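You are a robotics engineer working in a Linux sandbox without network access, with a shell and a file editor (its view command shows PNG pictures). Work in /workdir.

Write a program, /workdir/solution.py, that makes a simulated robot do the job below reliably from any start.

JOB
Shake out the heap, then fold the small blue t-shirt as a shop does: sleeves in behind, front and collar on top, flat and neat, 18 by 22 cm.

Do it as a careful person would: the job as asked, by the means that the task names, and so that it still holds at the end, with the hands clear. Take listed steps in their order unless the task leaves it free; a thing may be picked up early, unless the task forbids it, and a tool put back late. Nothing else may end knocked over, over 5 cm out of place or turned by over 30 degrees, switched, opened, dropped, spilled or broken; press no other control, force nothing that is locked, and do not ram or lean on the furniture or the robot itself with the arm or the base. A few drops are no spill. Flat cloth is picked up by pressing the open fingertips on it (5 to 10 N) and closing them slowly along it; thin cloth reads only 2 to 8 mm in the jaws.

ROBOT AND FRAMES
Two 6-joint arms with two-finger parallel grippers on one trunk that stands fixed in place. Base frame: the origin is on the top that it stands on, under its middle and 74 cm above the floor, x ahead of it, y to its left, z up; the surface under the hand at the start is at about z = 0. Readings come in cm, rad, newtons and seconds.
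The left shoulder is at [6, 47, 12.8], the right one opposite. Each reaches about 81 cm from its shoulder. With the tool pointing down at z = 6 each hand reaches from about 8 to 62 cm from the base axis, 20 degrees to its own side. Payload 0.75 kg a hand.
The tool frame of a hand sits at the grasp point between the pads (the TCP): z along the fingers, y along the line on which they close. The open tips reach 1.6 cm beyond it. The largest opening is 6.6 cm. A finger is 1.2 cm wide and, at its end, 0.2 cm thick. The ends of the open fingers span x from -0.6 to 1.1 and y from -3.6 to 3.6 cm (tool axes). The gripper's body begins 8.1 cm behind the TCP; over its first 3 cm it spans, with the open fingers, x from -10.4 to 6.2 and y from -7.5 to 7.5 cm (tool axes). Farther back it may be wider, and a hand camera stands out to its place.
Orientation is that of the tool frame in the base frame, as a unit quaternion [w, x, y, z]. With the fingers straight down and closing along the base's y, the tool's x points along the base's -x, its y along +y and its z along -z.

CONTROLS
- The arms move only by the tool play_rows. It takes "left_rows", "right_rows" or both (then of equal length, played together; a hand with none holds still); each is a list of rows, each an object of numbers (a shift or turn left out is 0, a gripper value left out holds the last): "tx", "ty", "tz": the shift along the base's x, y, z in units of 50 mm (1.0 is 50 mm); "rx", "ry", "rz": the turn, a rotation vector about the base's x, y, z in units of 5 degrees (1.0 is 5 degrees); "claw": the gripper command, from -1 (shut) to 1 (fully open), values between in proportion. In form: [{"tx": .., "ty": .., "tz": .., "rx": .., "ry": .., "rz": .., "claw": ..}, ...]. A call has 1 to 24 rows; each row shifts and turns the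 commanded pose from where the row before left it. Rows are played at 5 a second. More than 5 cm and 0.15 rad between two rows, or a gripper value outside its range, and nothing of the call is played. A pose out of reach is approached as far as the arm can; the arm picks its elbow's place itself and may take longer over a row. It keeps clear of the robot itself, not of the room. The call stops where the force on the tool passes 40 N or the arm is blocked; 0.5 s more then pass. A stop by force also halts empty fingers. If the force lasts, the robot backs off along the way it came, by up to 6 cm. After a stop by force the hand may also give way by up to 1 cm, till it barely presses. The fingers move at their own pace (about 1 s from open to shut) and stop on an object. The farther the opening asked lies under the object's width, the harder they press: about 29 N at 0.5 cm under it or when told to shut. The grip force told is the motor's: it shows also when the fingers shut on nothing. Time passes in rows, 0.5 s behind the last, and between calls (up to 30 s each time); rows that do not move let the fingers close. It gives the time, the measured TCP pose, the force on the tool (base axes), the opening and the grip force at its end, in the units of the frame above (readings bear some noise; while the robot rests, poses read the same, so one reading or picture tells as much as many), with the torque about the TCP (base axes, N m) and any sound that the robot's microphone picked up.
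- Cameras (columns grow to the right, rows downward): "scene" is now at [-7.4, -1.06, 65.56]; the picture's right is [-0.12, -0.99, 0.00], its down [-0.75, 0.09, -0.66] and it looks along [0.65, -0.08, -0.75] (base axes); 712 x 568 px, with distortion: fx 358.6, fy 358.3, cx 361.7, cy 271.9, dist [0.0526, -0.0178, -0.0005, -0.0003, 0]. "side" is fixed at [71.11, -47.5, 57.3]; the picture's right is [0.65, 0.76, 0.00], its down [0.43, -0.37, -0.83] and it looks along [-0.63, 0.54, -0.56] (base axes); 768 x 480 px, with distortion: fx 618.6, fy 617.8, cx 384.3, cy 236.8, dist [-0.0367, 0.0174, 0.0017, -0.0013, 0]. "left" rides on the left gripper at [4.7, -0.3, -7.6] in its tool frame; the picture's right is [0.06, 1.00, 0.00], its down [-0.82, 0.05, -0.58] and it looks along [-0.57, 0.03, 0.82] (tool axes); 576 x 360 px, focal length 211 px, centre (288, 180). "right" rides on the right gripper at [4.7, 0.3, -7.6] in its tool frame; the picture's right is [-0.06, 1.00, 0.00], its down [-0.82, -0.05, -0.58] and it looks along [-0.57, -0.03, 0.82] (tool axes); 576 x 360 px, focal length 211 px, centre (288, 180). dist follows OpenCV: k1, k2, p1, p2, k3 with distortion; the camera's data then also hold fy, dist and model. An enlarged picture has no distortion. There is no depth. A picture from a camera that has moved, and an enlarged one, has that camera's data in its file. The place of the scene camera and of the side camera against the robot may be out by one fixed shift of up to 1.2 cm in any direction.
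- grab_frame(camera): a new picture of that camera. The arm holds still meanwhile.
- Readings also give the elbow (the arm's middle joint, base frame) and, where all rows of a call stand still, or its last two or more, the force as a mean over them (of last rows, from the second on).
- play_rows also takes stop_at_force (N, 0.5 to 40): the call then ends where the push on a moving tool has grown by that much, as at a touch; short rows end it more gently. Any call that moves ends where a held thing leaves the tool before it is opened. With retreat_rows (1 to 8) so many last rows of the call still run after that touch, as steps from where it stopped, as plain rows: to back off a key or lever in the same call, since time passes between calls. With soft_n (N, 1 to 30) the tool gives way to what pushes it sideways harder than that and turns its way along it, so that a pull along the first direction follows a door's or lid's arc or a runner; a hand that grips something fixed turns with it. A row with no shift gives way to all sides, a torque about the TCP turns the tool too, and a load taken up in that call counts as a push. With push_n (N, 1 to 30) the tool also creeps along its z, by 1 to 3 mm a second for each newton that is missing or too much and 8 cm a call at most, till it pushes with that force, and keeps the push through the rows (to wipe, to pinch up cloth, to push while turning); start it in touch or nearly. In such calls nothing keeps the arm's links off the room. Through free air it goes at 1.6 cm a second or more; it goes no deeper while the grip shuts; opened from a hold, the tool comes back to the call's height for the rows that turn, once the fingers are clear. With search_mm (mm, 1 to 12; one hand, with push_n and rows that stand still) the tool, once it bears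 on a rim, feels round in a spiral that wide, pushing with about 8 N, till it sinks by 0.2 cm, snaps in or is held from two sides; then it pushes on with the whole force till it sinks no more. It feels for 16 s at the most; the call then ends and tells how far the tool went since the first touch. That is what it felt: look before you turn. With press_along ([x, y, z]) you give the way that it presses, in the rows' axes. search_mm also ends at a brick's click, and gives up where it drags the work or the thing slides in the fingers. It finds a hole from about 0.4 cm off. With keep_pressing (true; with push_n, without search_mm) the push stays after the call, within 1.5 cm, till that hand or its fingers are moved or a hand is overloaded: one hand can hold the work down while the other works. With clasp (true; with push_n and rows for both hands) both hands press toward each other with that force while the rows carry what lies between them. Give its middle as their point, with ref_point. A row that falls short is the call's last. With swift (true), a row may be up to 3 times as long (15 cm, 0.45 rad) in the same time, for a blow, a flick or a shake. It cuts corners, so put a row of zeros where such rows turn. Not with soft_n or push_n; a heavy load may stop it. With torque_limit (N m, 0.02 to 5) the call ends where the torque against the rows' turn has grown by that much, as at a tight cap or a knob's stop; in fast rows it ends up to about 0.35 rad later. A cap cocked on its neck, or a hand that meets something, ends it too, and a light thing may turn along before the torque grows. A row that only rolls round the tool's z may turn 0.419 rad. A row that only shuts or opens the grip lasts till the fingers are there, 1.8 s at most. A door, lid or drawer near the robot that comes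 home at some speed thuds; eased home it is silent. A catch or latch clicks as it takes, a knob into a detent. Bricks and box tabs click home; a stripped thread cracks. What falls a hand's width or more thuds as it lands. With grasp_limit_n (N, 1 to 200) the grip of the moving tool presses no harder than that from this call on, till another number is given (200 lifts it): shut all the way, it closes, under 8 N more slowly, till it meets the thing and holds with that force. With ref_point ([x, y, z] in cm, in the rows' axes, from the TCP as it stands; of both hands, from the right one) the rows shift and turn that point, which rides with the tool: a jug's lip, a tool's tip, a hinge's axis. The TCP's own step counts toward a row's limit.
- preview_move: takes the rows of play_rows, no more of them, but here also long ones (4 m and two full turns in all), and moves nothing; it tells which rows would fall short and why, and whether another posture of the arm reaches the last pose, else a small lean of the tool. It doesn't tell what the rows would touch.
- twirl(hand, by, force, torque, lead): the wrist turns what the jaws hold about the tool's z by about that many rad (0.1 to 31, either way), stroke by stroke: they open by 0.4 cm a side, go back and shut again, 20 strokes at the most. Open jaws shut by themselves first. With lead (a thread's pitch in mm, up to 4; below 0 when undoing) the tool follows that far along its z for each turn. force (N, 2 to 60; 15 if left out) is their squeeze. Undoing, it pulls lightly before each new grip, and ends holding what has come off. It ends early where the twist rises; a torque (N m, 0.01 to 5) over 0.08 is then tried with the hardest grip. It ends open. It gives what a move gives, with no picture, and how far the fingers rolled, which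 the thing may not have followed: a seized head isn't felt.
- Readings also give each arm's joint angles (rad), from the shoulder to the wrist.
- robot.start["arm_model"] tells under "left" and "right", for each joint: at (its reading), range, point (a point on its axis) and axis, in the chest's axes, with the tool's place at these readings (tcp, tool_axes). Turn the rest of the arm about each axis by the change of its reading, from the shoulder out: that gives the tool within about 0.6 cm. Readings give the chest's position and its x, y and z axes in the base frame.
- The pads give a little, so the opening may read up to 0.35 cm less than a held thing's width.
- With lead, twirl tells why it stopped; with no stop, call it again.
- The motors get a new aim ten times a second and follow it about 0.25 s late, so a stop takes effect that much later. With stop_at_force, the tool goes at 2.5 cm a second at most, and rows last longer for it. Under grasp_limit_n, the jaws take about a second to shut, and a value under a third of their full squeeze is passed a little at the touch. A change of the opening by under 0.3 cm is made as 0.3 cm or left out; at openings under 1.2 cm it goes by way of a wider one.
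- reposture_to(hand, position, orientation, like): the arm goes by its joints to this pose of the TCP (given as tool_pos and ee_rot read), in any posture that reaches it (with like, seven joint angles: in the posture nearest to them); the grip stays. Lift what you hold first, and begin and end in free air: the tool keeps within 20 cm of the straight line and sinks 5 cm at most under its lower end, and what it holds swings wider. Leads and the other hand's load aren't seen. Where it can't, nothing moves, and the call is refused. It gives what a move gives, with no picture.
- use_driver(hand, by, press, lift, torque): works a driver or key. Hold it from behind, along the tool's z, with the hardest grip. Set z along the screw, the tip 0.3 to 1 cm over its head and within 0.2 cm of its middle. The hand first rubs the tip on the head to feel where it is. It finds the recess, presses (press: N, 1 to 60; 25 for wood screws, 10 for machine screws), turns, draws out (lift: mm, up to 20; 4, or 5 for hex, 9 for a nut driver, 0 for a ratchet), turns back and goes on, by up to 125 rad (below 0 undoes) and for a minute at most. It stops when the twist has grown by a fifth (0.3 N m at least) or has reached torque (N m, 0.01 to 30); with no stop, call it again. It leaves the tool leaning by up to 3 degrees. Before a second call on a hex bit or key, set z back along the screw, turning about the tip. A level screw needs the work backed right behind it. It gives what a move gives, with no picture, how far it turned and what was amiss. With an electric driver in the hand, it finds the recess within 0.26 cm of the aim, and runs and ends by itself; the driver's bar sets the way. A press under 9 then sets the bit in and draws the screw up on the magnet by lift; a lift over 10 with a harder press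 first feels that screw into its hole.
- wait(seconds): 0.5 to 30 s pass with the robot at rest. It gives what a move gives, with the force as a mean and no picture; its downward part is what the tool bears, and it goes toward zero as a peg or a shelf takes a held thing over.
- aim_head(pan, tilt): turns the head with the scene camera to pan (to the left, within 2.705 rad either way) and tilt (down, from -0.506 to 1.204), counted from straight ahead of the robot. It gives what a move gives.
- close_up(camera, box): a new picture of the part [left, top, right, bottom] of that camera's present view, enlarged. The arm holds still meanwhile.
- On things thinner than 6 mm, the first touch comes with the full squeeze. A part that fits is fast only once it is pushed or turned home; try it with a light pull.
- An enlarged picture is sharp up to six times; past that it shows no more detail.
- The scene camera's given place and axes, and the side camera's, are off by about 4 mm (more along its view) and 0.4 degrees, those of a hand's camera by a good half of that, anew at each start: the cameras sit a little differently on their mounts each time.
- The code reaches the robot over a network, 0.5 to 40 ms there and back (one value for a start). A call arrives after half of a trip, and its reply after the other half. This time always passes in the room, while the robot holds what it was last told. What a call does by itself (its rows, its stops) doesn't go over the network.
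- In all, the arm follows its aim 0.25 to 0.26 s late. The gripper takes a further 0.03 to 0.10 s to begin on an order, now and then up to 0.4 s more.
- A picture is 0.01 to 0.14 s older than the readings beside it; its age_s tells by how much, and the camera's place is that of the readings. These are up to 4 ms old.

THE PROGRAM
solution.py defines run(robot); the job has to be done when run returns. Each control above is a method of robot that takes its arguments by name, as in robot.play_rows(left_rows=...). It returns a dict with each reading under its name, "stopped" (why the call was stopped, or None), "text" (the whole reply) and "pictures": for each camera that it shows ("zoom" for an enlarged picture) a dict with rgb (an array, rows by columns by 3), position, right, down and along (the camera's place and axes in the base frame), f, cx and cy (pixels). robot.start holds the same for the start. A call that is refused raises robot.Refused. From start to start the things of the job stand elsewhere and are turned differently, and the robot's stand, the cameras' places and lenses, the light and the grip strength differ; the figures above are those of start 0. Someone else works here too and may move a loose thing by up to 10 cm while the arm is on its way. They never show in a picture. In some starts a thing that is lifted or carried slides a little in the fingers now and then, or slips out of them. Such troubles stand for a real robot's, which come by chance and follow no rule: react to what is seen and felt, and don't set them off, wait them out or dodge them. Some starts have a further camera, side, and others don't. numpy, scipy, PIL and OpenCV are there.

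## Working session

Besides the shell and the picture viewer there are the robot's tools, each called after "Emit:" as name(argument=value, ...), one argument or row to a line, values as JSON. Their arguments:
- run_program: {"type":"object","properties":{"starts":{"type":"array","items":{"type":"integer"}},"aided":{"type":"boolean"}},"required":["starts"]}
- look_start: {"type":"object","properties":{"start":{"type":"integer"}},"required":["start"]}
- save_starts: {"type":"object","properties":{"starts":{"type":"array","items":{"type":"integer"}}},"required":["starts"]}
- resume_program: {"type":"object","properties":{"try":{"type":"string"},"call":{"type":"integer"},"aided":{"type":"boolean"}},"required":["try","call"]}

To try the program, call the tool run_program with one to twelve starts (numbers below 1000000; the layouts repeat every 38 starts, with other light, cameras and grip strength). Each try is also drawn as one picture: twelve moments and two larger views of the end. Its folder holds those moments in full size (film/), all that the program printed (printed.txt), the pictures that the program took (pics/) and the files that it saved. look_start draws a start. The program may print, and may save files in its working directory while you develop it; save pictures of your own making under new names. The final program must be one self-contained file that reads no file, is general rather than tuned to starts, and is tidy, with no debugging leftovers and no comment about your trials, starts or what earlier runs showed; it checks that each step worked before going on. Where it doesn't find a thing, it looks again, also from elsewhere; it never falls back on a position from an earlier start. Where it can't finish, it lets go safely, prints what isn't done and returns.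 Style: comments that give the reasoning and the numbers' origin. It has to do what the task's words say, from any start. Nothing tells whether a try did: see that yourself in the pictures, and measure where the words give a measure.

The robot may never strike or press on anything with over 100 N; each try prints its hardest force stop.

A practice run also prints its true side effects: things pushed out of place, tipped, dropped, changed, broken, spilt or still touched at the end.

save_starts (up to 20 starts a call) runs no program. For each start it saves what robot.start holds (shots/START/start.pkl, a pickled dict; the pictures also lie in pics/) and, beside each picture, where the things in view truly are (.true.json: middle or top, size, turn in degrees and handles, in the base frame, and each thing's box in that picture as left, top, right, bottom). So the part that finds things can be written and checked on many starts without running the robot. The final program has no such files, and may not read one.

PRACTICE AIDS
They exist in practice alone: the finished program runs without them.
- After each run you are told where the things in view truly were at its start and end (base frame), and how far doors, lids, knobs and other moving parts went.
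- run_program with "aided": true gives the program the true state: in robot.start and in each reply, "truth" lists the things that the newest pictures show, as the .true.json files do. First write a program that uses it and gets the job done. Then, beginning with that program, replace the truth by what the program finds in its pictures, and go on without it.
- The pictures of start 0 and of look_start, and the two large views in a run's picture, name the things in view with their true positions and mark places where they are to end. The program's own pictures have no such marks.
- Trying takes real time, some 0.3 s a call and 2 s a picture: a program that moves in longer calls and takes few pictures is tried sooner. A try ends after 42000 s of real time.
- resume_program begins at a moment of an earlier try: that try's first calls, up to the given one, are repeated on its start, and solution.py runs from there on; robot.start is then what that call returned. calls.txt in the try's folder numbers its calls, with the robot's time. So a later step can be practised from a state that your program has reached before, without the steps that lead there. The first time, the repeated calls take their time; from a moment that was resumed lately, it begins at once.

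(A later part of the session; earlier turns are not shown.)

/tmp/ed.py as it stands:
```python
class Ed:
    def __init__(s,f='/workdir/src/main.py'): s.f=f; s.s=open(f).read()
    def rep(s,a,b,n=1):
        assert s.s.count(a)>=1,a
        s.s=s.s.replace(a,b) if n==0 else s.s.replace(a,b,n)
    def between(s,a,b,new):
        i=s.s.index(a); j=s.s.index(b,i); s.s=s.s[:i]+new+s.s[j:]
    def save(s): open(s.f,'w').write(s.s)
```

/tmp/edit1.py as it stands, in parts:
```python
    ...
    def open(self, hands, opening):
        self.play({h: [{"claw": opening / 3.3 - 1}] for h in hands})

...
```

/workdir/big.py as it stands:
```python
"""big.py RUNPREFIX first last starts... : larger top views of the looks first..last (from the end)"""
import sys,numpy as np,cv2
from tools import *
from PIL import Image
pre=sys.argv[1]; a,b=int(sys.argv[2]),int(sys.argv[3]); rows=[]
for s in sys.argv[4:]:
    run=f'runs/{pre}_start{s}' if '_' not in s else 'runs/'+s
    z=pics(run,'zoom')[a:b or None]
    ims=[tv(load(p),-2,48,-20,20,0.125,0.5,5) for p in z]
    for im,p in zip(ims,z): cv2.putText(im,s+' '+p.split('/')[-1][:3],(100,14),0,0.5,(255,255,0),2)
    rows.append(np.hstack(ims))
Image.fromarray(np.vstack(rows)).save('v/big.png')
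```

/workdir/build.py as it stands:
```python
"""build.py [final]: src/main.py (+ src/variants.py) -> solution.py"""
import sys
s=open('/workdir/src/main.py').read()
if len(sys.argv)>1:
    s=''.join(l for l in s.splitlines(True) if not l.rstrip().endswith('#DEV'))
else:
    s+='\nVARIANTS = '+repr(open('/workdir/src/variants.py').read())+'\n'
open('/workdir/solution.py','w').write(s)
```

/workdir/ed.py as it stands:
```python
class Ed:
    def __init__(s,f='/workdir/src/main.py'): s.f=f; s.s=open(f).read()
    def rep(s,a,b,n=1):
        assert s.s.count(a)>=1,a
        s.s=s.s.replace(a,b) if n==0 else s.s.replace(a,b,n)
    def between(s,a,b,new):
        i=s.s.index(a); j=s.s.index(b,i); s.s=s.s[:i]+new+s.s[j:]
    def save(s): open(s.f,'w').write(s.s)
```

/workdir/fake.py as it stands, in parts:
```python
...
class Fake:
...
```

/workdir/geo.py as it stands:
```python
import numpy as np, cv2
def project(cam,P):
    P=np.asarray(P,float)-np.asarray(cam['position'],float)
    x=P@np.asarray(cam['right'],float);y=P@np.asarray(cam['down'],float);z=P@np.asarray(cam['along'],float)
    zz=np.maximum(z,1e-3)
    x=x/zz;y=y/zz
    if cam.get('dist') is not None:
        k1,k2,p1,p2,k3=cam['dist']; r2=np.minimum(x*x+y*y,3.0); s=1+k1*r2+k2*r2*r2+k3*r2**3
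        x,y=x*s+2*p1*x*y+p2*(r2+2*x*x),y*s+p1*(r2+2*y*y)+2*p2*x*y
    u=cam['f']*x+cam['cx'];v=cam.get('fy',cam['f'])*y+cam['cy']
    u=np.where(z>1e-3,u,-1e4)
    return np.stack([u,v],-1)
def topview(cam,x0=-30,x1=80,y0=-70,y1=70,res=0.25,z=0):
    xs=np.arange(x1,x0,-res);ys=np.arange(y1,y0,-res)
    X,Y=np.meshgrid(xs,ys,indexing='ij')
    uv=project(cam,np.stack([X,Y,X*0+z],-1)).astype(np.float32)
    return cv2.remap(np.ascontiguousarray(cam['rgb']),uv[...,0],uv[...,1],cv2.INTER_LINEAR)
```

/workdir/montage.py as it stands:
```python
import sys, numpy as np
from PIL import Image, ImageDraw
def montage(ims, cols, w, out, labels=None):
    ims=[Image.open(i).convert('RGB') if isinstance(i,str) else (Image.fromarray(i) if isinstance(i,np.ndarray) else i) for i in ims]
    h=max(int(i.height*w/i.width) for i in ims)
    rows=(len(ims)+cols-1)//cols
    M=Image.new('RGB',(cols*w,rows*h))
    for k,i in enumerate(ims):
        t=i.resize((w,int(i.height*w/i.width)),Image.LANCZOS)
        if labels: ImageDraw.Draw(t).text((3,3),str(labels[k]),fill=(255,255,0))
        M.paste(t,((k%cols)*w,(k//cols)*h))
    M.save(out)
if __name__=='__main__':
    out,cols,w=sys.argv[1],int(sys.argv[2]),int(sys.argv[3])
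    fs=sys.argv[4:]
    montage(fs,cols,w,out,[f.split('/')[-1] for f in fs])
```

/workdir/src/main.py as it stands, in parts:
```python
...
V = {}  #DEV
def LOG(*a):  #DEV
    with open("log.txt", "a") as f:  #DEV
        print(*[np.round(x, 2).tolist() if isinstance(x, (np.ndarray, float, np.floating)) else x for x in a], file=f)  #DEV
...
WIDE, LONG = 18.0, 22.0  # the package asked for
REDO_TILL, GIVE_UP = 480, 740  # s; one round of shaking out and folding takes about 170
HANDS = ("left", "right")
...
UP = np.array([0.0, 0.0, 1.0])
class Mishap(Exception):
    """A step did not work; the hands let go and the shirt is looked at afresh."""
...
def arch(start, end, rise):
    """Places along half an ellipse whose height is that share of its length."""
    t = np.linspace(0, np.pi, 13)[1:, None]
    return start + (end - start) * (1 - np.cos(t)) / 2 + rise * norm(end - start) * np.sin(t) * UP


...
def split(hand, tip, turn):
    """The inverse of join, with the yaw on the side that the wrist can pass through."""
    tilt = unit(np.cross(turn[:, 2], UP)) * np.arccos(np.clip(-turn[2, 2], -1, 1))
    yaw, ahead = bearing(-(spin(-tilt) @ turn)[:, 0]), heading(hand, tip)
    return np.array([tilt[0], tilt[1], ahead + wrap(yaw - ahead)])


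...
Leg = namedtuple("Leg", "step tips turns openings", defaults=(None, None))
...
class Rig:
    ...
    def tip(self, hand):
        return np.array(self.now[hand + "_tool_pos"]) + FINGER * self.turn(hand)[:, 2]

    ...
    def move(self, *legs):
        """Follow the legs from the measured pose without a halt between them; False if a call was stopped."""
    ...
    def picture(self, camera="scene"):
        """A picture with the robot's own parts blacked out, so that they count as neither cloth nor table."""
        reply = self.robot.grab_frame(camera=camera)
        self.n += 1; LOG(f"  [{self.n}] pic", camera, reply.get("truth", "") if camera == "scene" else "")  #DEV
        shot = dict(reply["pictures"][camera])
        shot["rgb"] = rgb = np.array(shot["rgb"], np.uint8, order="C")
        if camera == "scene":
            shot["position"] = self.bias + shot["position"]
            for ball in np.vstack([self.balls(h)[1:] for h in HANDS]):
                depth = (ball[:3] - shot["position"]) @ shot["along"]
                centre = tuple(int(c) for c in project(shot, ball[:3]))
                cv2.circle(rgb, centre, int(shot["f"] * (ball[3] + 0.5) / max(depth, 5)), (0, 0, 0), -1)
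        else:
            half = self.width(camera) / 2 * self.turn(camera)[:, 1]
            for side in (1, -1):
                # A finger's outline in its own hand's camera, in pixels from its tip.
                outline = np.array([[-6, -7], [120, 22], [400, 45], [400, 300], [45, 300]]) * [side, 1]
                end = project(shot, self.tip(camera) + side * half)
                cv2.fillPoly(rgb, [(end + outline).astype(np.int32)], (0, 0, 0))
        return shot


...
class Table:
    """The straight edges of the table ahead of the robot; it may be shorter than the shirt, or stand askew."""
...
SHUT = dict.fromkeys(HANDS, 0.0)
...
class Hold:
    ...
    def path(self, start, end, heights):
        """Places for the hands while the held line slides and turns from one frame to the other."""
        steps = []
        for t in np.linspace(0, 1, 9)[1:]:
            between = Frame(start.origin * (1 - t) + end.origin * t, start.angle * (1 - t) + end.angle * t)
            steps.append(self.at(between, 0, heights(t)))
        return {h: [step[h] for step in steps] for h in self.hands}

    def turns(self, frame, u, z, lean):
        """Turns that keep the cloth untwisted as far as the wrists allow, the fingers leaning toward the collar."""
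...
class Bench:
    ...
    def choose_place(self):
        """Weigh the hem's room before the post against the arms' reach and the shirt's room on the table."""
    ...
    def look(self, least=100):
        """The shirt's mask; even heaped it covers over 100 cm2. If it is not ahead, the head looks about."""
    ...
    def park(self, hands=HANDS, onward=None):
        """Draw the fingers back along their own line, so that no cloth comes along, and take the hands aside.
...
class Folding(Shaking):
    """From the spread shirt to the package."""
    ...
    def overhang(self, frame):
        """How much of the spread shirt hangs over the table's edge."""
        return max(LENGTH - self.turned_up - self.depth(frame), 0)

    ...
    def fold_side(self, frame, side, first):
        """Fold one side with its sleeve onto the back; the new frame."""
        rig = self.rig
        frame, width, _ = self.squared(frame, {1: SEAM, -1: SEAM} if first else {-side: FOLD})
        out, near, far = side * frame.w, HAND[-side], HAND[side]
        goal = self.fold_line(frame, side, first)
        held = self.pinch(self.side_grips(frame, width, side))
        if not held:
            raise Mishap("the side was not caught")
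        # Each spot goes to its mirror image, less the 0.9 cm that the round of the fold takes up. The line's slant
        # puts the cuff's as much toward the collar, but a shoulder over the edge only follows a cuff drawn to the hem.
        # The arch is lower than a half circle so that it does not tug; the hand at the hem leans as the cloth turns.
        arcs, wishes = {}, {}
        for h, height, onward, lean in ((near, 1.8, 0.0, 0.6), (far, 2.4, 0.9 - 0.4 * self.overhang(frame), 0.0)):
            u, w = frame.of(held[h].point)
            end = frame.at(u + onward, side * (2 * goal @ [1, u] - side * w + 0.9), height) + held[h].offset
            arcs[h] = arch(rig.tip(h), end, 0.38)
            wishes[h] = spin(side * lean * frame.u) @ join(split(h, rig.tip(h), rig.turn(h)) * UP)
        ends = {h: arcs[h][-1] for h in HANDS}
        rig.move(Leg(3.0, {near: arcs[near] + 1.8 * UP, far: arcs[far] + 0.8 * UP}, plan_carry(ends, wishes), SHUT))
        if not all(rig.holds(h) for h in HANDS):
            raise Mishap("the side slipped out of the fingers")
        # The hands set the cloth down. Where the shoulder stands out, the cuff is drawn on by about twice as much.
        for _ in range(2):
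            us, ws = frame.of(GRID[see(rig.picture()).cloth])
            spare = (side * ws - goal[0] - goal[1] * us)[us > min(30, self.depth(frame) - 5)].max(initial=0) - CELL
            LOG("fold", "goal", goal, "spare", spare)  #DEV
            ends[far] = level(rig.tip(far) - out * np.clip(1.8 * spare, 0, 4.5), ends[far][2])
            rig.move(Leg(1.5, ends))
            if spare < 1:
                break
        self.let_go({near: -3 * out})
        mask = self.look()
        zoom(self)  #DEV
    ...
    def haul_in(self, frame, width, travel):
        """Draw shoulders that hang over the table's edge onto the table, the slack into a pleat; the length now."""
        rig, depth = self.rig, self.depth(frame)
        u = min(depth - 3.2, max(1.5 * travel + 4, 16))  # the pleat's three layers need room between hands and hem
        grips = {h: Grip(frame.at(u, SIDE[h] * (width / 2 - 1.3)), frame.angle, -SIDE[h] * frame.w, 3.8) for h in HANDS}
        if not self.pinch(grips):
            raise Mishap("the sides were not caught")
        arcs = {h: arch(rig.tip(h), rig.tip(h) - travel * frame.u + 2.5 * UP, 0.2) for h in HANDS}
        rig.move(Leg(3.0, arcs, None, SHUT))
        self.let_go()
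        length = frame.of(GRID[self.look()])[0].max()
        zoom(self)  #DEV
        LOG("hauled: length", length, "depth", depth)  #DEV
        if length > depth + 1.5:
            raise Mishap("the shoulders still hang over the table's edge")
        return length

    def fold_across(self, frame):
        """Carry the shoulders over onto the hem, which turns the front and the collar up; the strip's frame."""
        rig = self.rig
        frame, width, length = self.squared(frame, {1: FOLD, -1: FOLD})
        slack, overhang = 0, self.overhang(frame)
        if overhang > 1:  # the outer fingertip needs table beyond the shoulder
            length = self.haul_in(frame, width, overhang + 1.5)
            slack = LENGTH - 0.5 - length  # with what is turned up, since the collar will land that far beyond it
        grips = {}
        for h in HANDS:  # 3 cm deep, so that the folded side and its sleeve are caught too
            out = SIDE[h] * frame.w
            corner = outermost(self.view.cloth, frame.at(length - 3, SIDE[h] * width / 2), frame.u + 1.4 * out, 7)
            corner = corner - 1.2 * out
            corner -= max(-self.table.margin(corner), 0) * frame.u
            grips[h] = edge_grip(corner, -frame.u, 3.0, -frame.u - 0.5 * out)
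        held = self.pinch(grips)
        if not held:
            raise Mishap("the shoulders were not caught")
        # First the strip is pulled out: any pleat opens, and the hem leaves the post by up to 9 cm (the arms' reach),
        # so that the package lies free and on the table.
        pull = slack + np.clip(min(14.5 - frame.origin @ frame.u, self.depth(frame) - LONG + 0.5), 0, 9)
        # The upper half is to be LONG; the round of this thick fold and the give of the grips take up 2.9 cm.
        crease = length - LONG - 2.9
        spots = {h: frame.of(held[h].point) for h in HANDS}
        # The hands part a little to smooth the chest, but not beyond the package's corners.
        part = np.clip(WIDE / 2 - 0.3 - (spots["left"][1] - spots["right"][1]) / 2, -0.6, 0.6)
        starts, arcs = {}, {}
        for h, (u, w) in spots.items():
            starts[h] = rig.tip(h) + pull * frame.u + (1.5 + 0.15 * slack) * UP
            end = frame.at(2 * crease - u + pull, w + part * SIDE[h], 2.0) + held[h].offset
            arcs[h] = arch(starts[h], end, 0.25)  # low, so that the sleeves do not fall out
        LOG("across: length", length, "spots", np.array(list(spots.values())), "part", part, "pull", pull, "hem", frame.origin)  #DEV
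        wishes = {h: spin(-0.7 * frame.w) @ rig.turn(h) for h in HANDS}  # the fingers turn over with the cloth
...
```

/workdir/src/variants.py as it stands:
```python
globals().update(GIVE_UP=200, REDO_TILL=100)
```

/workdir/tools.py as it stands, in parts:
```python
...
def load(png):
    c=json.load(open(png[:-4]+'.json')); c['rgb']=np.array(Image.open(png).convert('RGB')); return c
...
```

View /workdir/v/big.png

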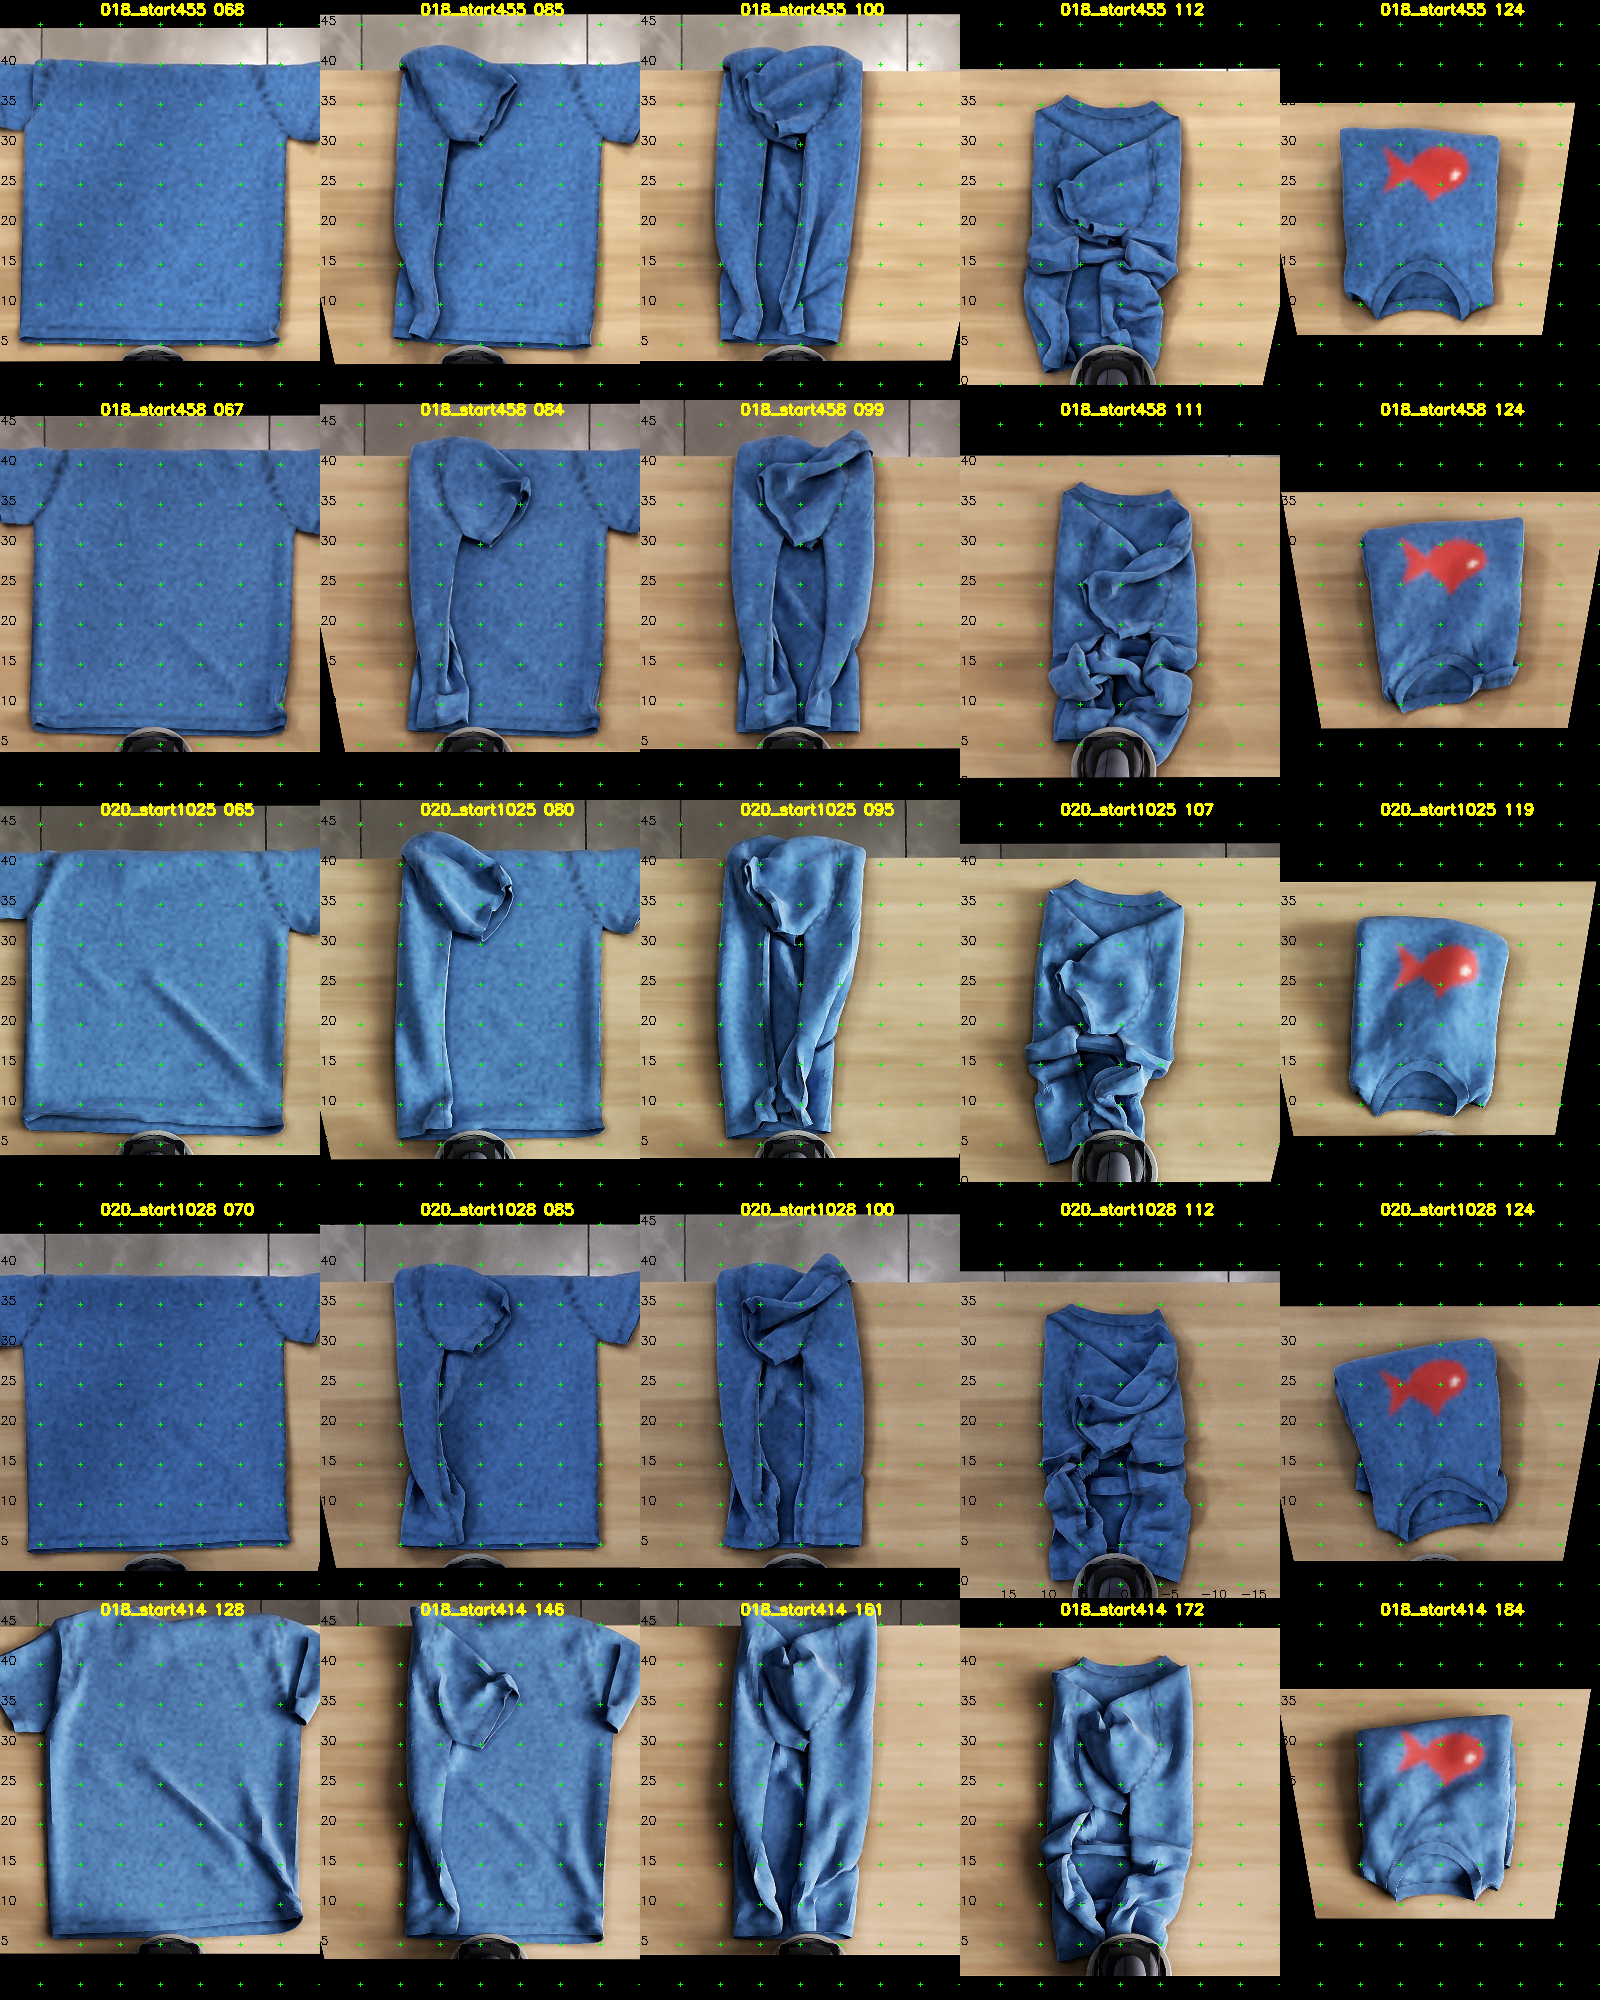

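```bash
cd /workdir && python3 big.py x -6 -1 020_start1048 021_start1314 021_start1390 021_start1276 020_start1200; for s in 020_start1048 021_start1314 021_start1390 021_start1276 020_start1200; do echo $s; sed -n '/== fold/,$p' runs/$s/log.txt | grep '^fold\|^side done\|^hauled\|^across\|^BEFORE\|^pinch'  | cut -c1-150; done
```

```text
020_start1048
pinch {'left': [33.9, 21.5], 'right': [11.2, 15.2]} cost 0
fold goal [9.1, 0.01] spare -0.2
side done: width 24.92 stray 0.23 lines [12.19, 0.01] [-10.54, -0.27]
pinch {'right': [33.1, -21.8], 'left': [9.4, -15.4]} cost 0
fold goal [4.38, 0.01] spare 1.34
fold goal [4.38, 0.01] spare 0.14
side done: width 17.97 stray 0.23 lines [9.35, -0.04] [-9.31, 0.03]
pinch {'left': [24.0, 7.3], 'right': [23.7, -8.0]} cost 0
hauled: length 27.03 depth 28.6
pinch {'left': [31.5, 6.0], 'right': [31.3, -5.0]} cost 0
across: length 27.03 spots [[22.43, 6.08], [22.38, -4.05]] part 0.6 pull 23.07 hem [6.49, -0.02, 0.0]
BEFORE 18.78 21.67
021_start1314
pinch {'left': [33.6, 21.5], 'right': [10.8, 15.2]} cost 0
fold goal [9.1, 0.01] spare 0.92
side done: width 25.75 stray 0.33 lines [12.78, 0.01] [-12.34, -0.1]
pinch {'right': [32.6, -21.9], 'left': [9.3, -15.9]} cost 0
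fold goal [3.81, 0.0] spare 0.98
side done: width 16.22 stray 0.43 lines [7.91, 0.01] [-7.72, -0.02]
pinch {'left': [29.4, 5.0], 'right': [25.7, -8.1]} cost 0
hauled: length 23.29 depth 26.2
pinch {'left': [28.0, 5.1], 'right': [23.7, -8.2]} cost 0
across: length 23.29 spots [[17.42, 6.28], [16.66, -7.25]] part 0.6 pull 24.41 hem [7.38, 4.17, 0.0]
BEFORE 19.02 19.52
021_start1390
pinch {'left': [33.4, 19.7], 'right': [11.2, 15.3]} cost 0
fold goal [9.1, 0.0] spare 1.28
fold goal [9.1, 0.0] spare -0.09
side done: width 25.92 stray 0.28 lines [12.79, 0.01] [-12.23, -0.09]
pinch {'right': [33.2, -22.7], 'left': [9.7, -15.7]} cost 0
fold goal [3.81, -0.0] spare 0.96
side done: width 16.54 stray 0.4 lines [8.07, 0.01] [-7.76, -0.03]
pinch {'left': [30.9, 4.6], 'right': [27.0, -8.7]} cost 0
hauled: length 23.83 depth 25.6
pinch {'left': [30.0, 3.5], 'right': [26.1, -8.6]} cost 0
across: length 23.83 spots [[18.93, 5.37], [18.7, -6.83]] part 0.6 pull 23.27 hem [7.96, 4.04, 0.0]
BEFORE 18.09 19.35
021_start1276
pinch {'left': [33.7, 18.3], 'right': [10.8, 15.4]} cost 0
fold goal [9.1, 0.01] spare -0.2
side done: width 26.06 stray 0.38 lines [12.7, 0.01] [-11.8, -0.18]
pinch {'right': [33.8, -20.6], 'left': [9.4, -15.5]} cost 0
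fold goal [3.86, 0.0] spare 1.69
fold goal [3.86, 0.0] spare 0.08
side done: width 18.21 stray 0.31 lines [9.36, -0.03] [-9.35, 0.03]
pinch {'left': [25.6, 8.7], 'right': [24.8, -6.9]} cost 0
hauled: length 26.08 depth 27.8
pinch {'left': [29.0, 6.2], 'right': [30.6, -5.6]} cost 0
across: length 26.08 spots [[19.82, 5.22], [21.89, -5.79]] part 0.6 pull 23.22 hem [6.66, 1.84, 0.0]
BEFORE 19.29 20.34
020_start1200
pinch {'left': [33.4, 20.1], 'right': [11.0, 16.3]} cost 0
fold goal [9.1, 0.0] spare 0.33
side done: width 25.89 stray 1.05 lines [12.82, 0.01] [-11.26, -0.23]
pinch {'right': [32.7, -24.4], 'left': [10.1, -13.8]} cost 0
fold goal [3.93, -0.02] spare 0.39
side done: width 15.83 stray 0.57 lines [7.5, 0.03] [-7.29, -0.03]
pinch {'left': [30.4, 5.4], 'right': [27.0, -7.4]} cost 0
hauled: length 24.49 depth 25.8
pinch {'left': [30.6, 3.1], 'right': [25.8, -7.8]} cost 0
across: length 24.49 spots [[20.07, 4.03], [18.25, -7.0]] part 0.6 pull 22.81 hem [7.87, 4.52, 0.0]
BEFORE 18.74 20.57
```

View /workdir/v/big.png

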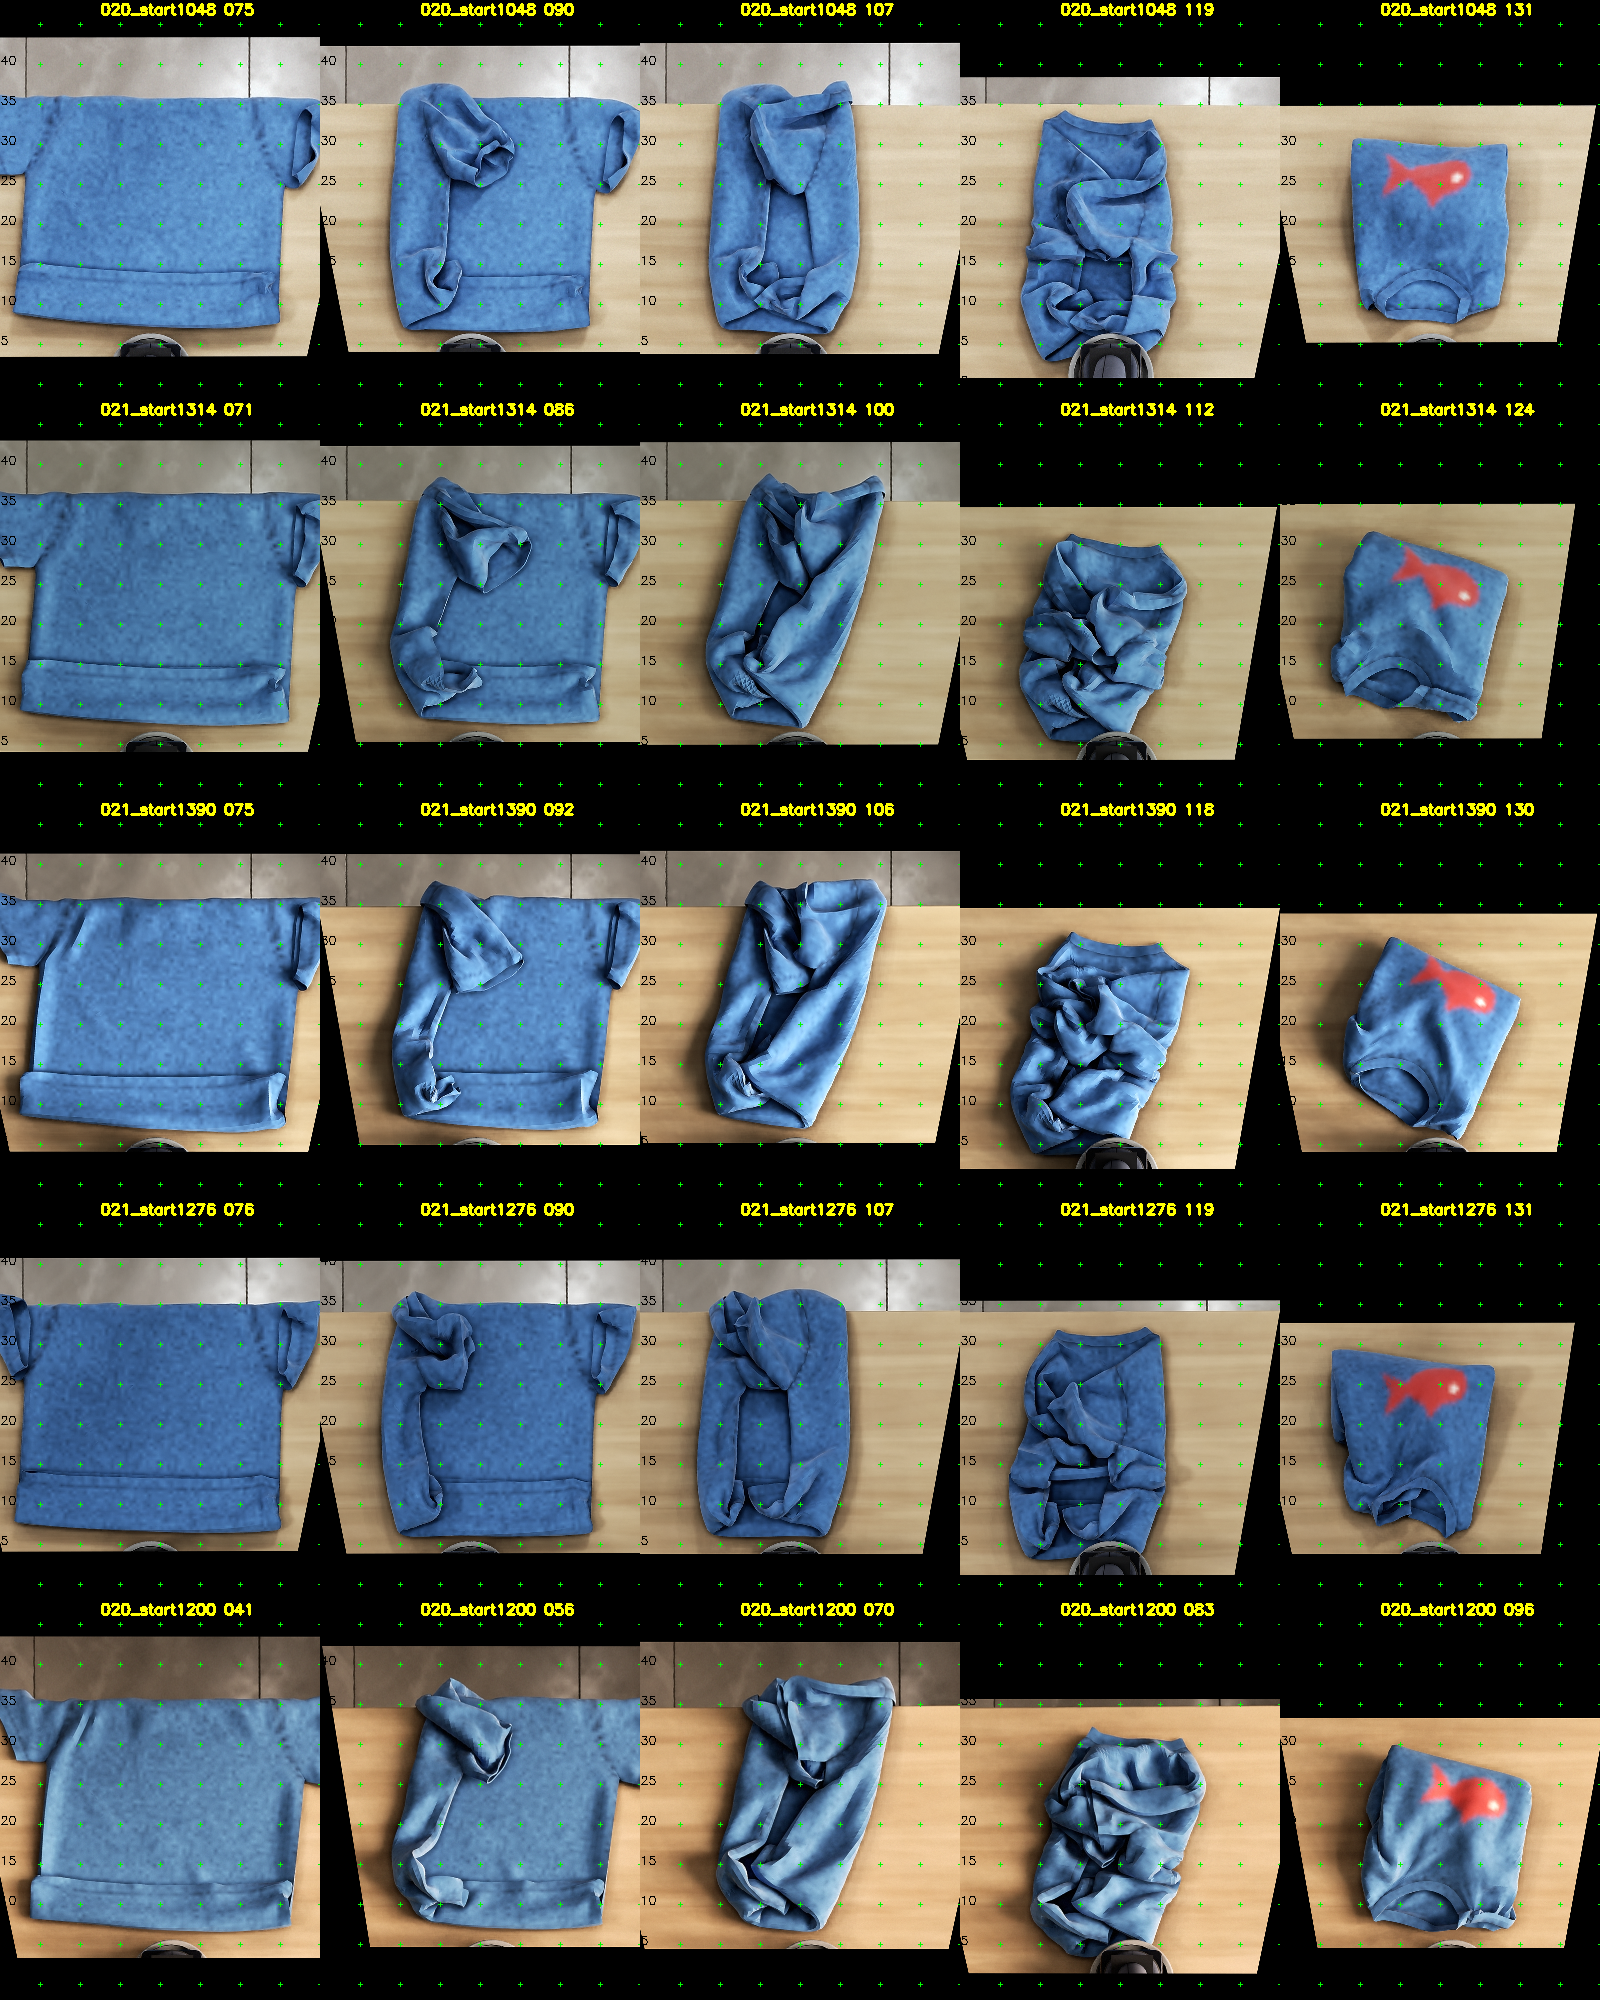

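```bash
cd /workdir && cat > t_hem.py <<'EOF'
import sys,re,glob,numpy as np,cv2
from tools import *
from PIL import Image
ims=[]
for run in sys.argv[1:]:
    L=open(f'runs/{run}/log.txt').read().split('\n')
    k=[i for i,l in enumerate(L) if l.startswith('== fold')][0]
    j=[i for i,l in enumerate(L[:k]) if l.startswith('== hem')][-1]
    print(run)
    shown=0
    for l in L[j:k]:
        if l.startswith(('pinch','  turns','realign','hang','EMPTY')): print('  ',l[:120])
        m=re.findall(r'([LR]) (\[[^]]*\]) F\S+ \S+ \S+ w(\S+) g(\S+)',l)
        if m and float(m[0][3])>5 and shown<1: print('     ',m); shown+=1
EOF
python3 t_hem.py 021_start1256 021_start1294 021_start1253 021_start1215 021_start1218 018_start455 018_start458 020_start1028 020_start1025 021_start1237
```

```text
021_start1256
   pinch {'right': [30.4, -20.6], 'left': [35.2, 8.1]} cost 0
     turns {'right': [0.0, -0.0, 80.0], 'left': [0.0, -0.0, -100.0]}
   realign right [30.4, -20.55, 0.0] [-0.2, -1.2, 0.0] 0.92
   realign left [35.21, 8.08, 0.0] [-0.2, -0.4, 0.0] 0.87
      [('R', '[30.1, -21.6, 0.1]', '0.18', '18.6'), ('L', '[35.0, 7.4, 0.2]', '0.18', '21.3')]
   hang span 29.31 sag 0.2 length 42.2 aside 5.3 fish True square True
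021_start1294
   pinch {'right': [29.6, -19.4], 'left': [33.2, 9.3]} cost 0
     turns {'right': [0.0, -0.0, 83.0], 'left': [0.0, -0.0, -97.0]}
   realign right [29.56, -19.36, 0.0] [-0.6, -1.4, 0.0] 0.93
   realign left [33.25, 9.26, 0.0] [0.4, 0.0, 0.0] 0.86
      [('R', '[28.9, -20.6, 0.1]', '0.28', '16.6'), ('L', '[33.6, 9.0, 0.2]', '0.2', '17.6')]
   hang span 29.68 sag 0.6 length 41.2 aside 13.08 fish True square True
021_start1253
   pinch {'right': [29.2, -18.8], 'left': [33.0, 9.7]} cost 0
     turns {'right': [0.0, -0.0, 82.0], 'left': [0.0, -0.0, -98.0]}
   realign right [29.17, -18.76, 0.0] [-0.2, -1.2, 0.0] 0.89
   realign left [33.04, 9.67, 0.0] [0.0, 0.2, 0.0] 0.92
      [('R', '[28.9, -19.7, 0.3]', '0.2', '17.0'), ('L', '[33.0, 9.8, 0.1]', '0.26', '16.2')]
   hang span 30.07 sag -0.4 length 43.6 aside -1.5 fish True square True
021_start1215
   pinch {'right': [30.8, -19.6], 'left': [34.8, 8.9]} cost 0
     turns {'right': [0.0, -0.0, 82.0], 'left': [0.0, -0.0, -98.0]}
   realign right [30.77, -19.56, 0.0] [-0.2, -0.8, 0.0] 0.91
   realign left [34.83, 8.87, 0.0] [-0.2, 0.4, 0.0] 0.91
      [('R', '[30.5, -20.2, 0.3]', '0.22', '17.4'), ('L', '[34.6, 9.3, 0.1]', '0.26', '17.6')]
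   hang span 30.19 sag -1.2 length 43.2 aside 4.2 fish True square True
021_start1218
   pinch {'right': [24.4, -20.3], 'left': [30.0, 8.3]} cost 0
     turns {'right': [0.0, -0.0, 64.0], 'left': [0.0, -0.0, -101.0]}
   realign right [24.44, -20.35, 0.0] [0.2, -1.8, 0.0] 0.92
   realign left [29.98, 8.3, 0.0] [0.4, 0.0, 0.0] 0.86
      [('R', '[24.6, -22.6, 0.1]', '0.18', '17.1'), ('L', '[30.1, 8.2, 0.2]', '0.18', '17.5')]
   hang span 31.61 sag 0.8 length 45.6 aside 17.7 fish True square True
018_start455
   pinch {'right': [30.4, -20.0], 'left': [34.6, 9.3]} cost 0
     turns {'right': [0.0, -0.0, 82.0], 'left': [0.0, -0.0, -98.0]}
   realign right [30.38, -19.95, 0.0] [0.0, -0.6, 0.0] 0.92
   realign left [34.63, 9.27, 0.0] [-0.2, 0.2, 0.0] 0.92
      [('R', '[30.3, -20.5, 0.3]', '0.23', '18.3'), ('L', '[34.1, 9.4, 0.1]', '0.2', '17.6')]
   hang span 29.7 sag 2.0 length 44.4 aside -17.2 fish True square True
018_start458
   pinch {'right': [31.2, -19.4], 'left': [35.4, 9.1]} cost 0
     turns {'right': [0.0, -0.0, 82.0], 'left': [0.0, -0.0, -98.0]}
   realign right [31.18, -19.35, 0.0] [-0.6, -1.6, 0.0] 0.91
   realign left [35.43, 9.07, 0.0] [-0.2, 0.0, 0.0] 0.87
      [('R', '[30.3, -21.0, 0.1]', '0.3', '15.4'), ('L', '[35.3, 8.9, 0.2]', '0.19', '15.6')]
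   hang span 29.85 sag -0.0 length 41.2 aside 6.11 fish True square True
020_start1028
   pinch {'right': [32.2, -20.2], 'left': [36.8, 9.1]} cost 0
     turns {'right': [0.0, -0.0, 81.0], 'left': [0.0, -0.0, -99.0]}
   realign right [32.19, -20.15, 0.0] [-0.2, -1.4, 0.0] 0.92
   realign left [36.82, 9.08, 0.0] [-0.4, -0.4, 0.0] 0.86
      [('R', '[31.7, -21.5, 0.1]', '0.23', '16.5'), ('L', '[36.5, 8.7, 0.2]', '0.19', '17.4')]
   hang span 30.62 sag -0.4 length 41.0 aside 5.3 fish True square True
020_start1025
   pinch {'right': [29.8, -19.6], 'left': [34.4, 9.1]} cost 0
     turns {'right': [0.0, -0.0, 81.0], 'left': [0.0, -0.0, -99.0]}
   realign right [29.8, -19.55, 0.0] [-0.2, -0.8, 0.0] 0.91
   realign left [34.41, 9.08, 0.0] [0.0, 0.2, 0.0] 0.9
      [('R', '[29.7, -20.2, 0.3]', '0.27', '23.3'), ('L', '[34.3, 9.2, 0.1]', '0.2', '22.8')]
   hang span 29.74 sag -0.0 length 43.4 aside -4.6 fish True square True
021_start1237
   pinch {'right': [38.5, -25.7], 'left': [44.6, 3.1]} cost 0
     turns {'right': [0.0, -0.0, 78.0], 'left': [-4.0, 1.0, -102.0]}
   realign right [38.46, -25.74, 0.0] [-0.4, -0.6, 0.0] 0.89
   realign left [44.56, 3.11, 0.0] [0.0, 0.2, 0.0] 0.86
      [('R', '[38.1, -26.1, 0.3]', '0.18', '23.9'), ('L', '[44.4, 3.2, 0.1]', '0.18', '24.2')]
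   hang span 29.65 sag 4.4 length 42.8 aside 17.5 fish True square True
```

```bash
cd /workdir && python3 - <<'EOF'
from ed import Ed
e=Ed()
e.rep("""        # Each spot goes to its mirror image, less the 0.9 cm that the round of the fold takes up. The line's slant
        # puts the cuff's as much toward the collar, but a shoulder over the edge only follows a cuff drawn to the hem.
        # The arch is lower than a half circle so that it does not tug; the hand at the hem leans as the cloth turns.
        arcs, wishes = {}, {}
        for h, height, onward, lean in ((near, 1.8, 0.0, 0.6), (far, 2.4, 0.9 - 0.4 * self.overhang(frame), 0.0)):
""","""        # Each spot goes to its mirror image, less the 0.9 cm that the round of the fold takes up. The line's slant
        # puts the cuff's as much toward the collar, which also keeps the seam taut, so that the side turns as one.
        # The arch is lower than a half circle so that it does not tug; the hand at the hem leans as the cloth turns.
        arcs, wishes = {}, {}
        for h, height, onward, lean in ((near, 1.8, 0.0, 0.6), (far, 2.4, 0.9, 0.0)):
""")
e.rep("""            raise Mishap("the side slipped out of the fingers")
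""","""            raise Mishap("the side slipped out of the fingers")
        if self.overhang(frame) > 1:  # a shoulder over the table's edge only follows a cuff drawn toward the hem
            ends[far] = ends[far] - 0.4 * self.overhang(frame) * frame.u
            rig.move(Leg(1.5, ends))
""")
e.rep("""        arcs = {h: arch(rig.tip(h), rig.tip(h) - travel * frame.u + 2.5 * UP, 0.2) for h in HANDS}
        rig.move(Leg(3.0, arcs, None, SHUT))
""","""        # Lifted first, the lower part comes away from the post and then folds over, instead of being shoved at it.
        lift = 6.0
        lift = V.get("lift", lift)  #DEV
        steps = np.array([lift * UP, lift * UP - travel / 2 * frame.u, 2.5 * UP - travel * frame.u])
        rig.move(Leg(3.0, {h: rig.tip(h) + steps for h in HANDS}, None, SHUT))
""")
e.rep("length = self.haul_in(frame, width, overhang + 1.5)","length = self.haul_in(frame, width, max(overhang - 1, 2))")
e.rep("""        crease = length - LONG - 2.9
""","""        crease = length - LONG - 2.9
        if V.get("extra") and self.turned_up: crease -= 1.2; pull += 2.6  #DEV
""")
e.save()
import json
keys={}
for s,v in {1218:dict(lift=6),1256:dict(lift=9),1294:dict(lift=9),1215:dict(lift=6),1253:dict(lift=9),1212:dict(lift=6),1238:dict(lift=6,extra=1),1276:dict(lift=9,extra=1),1314:dict(lift=6),1352:dict(lift=9),1390:dict(lift=6,extra=1)}.items():
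    keys[tuple(json.load(open(f'runs/021_start{s}/pics/000_scene.json'))['position'])]=v
print(keys)
open('src/variants.py','w').write(f'''globals().update(GIVE_UP=170, REDO_TILL=100)
for k, v in {keys!r}.items():
    if np.abs(np.array(k) - robot.start["pictures"]["scene"]["position"]).max() < 0.011: V.update(v)
LOG("VARIANT", V)
''')
EOF
awk 'length>120' src/main.py | grep -v '#DEV'; python3 build.py && rm -f /tmp/log.txt && P=runs/021_start1294/pics; ls $P | grep scene.png | tr '\n' ' '; grep -n 'pic scene\|^look\|== \|^hang' runs/021_start1294/log.txt | cut -c1-40 | tr '\n' ';' | cut -c1-2500
```

```text
{(-11.33, -4.38, 63.23): {'lift': 6}, (-10.06, -4.96, 64.43): {'lift': 9}, (-9.44, -2.98, 63.9): {'lift': 9}, (-11.82, -4.39, 62.98): {'lift': 6}, (-9.78, -4.08, 64.11): {'lift': 9}, (-9.74, -1.31, 63.22): {'lift': 6}, (-11.84, -5.42, 63.57): {'lift': 6, 'extra': 1}, (-10.06, -2.32, 63.21): {'lift': 9, 'extra': 1}, (-11.4, -4.58, 63.3): {'lift': 6}, (-12.05, -5.35, 63.42): {'lift': 9}, (-10.08, -3.37, 63.55): {'lift': 6, 'extra': 1}}
000_scene.png 003_scene.png 004_scene.png 007_scene.png 016_scene.png 018_scene.png 023_scene.png 030_scene.png 032_scene.png 037_scene.png 044_scene.png 046_scene.png 050_scene.png 058_scene.png 063_scene.png 066_scene.png 073_scene.png 075_scene.png 080_scene.png 083_scene.png 090_scene.png 095_scene.png 098_scene.png 107_scene.png 110_scene.png 119_scene.png 133_scene.png 3:  [3] pic scene ;6:  [4] pic scene ;7:look area 305.36 fish 0.0;9:== tips;14:  [7] pic scene ;25:  [14] pic scene ;26:hang span 20.15 sag 1.8 length 34.2 a;29:  [16] pic scene ;30:look area 610.64 fish 21.12;37:  [20] pic scene ;45:  [26] pic scene ;46:hang span 35.73 sag 2.0 length 35.2 a;50:  [28] pic scene ;51:look area 719.52 fish 0.0;58:  [32] pic scene ;66: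  [38] pic scene ;67:hang span 38.56 sag 3.4 length 34.8 a;71:  [40] pic scene ;72:look area 756.4 fish 0.0;73:== hem;79:  [44] pic scene ;89:  [51] pic scene ;90:hang span 29.68 sag 0.6 length 41.2 a;97:  [55] pic scene ;98:look area 1247.32 fish 0.0;100:== fold;106:  [58] pic scene ;116:  [64] pic scene ;120:  [66] pic scene ;128:  [70] pic scene ;129:look area 933.44 fish 0.0;135:  [73] pic scene ;145:  [79] pic scene ;153:  [83] pic scene ;154:look area 600.56 fish 0.0;160:  [86] pic scene ;174:  [94] pic scene ;175:look area 574.52 fish 0.0;181:  [97] pic scene ;196:  [105] pic scene ;197:look area 476.64 fish 33.68;217:  [117] pic scene ;218:look area 477.32 fish 33.84;
```

```bash
cd /workdir && P=runs/021_start1294/pics; timeout 550 python3 fake.py $P/004_scene.png $P/063_scene.png $P/080_scene.png $P/095_scene.png $P/107_scene.png $P/119_scene.png -- $P/063_scene.png | tail -5; grep '!!\|Trace\|RESULT\|VARI\|MISHAP\|^haul\|== \|Error' /tmp/log.txt | head -30; python3 - <<'EOF'
import sys; sys.path.insert(0,'/workdir')
import numpy as np, solution as S, fake, os
os.chdir('/tmp')
for run,names in (('021_start1294',('095','107','119')),('021_start1314',('099','111','123'))):
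  for lift in (6,9):
    P=f'/workdir/runs/{run}/pics/'
    f=fake.Fake([P+n+'_scene.png' for n in names],[P+'003_scene.png'])
    if os.path.exists('log.txt'): os.remove('log.txt')
    S.V.update(lift=lift,extra=1)
    j=S.Folding(f); j.park(); j.table=S.Table(fake.load(P+'003_scene.png')); j.choose_place(); j.turned_up=7.5*('1314' in run); j.look()
    orig=j.let_go
    def lg(*a,orig=orig,f=f):
        k=f.k; orig(*a); f.k=min(k+1,2)
    j.let_go=lg
    try: j.fold_across(j.place)
    except S.Mishap as m: print('mishap',m)
    print(run,lift,[l.strip()[:110] for l in open('log.txt') if l.startswith(('   !!','haul','across'))])
EOF
```

```text
Not done: it is not folded; the hem was not found.
VARIANT {}
== tips
== hem
== hem
MISHAP the shirt shows no free end
== tips
MISHAP the hem was not found
021_start1294 6 ['hauled: length 31.27 depth 34.0', 'across: length 31.27 spots [[26.01, 6.46], [27.1, -4.72]] part 0.6 pull 20.19 hem [6.04, -0.04, 0.0]']
021_start1294 9 ['hauled: length 31.27 depth 34.0', 'across: length 31.27 spots [[26.01, 6.46], [27.1, -4.72]] part 0.6 pull 20.19 hem [6.04, -0.04, 0.0]']
021_start1314 6 ['hauled: length 23.24 depth 26.2', 'across: length 23.24 spots [[17.51, 6.65], [17.06, -7.07]] part 0.6 pull 27.06 hem [8.33, 5.8, 0.0]']
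021_start1314 9 ['hauled: length 23.24 depth 26.2', 'across: length 23.24 spots [[17.51, 6.65], [17.06, -7.07]] part 0.6 pull 27.06 hem [8.33, 5.8, 0.0]']
```

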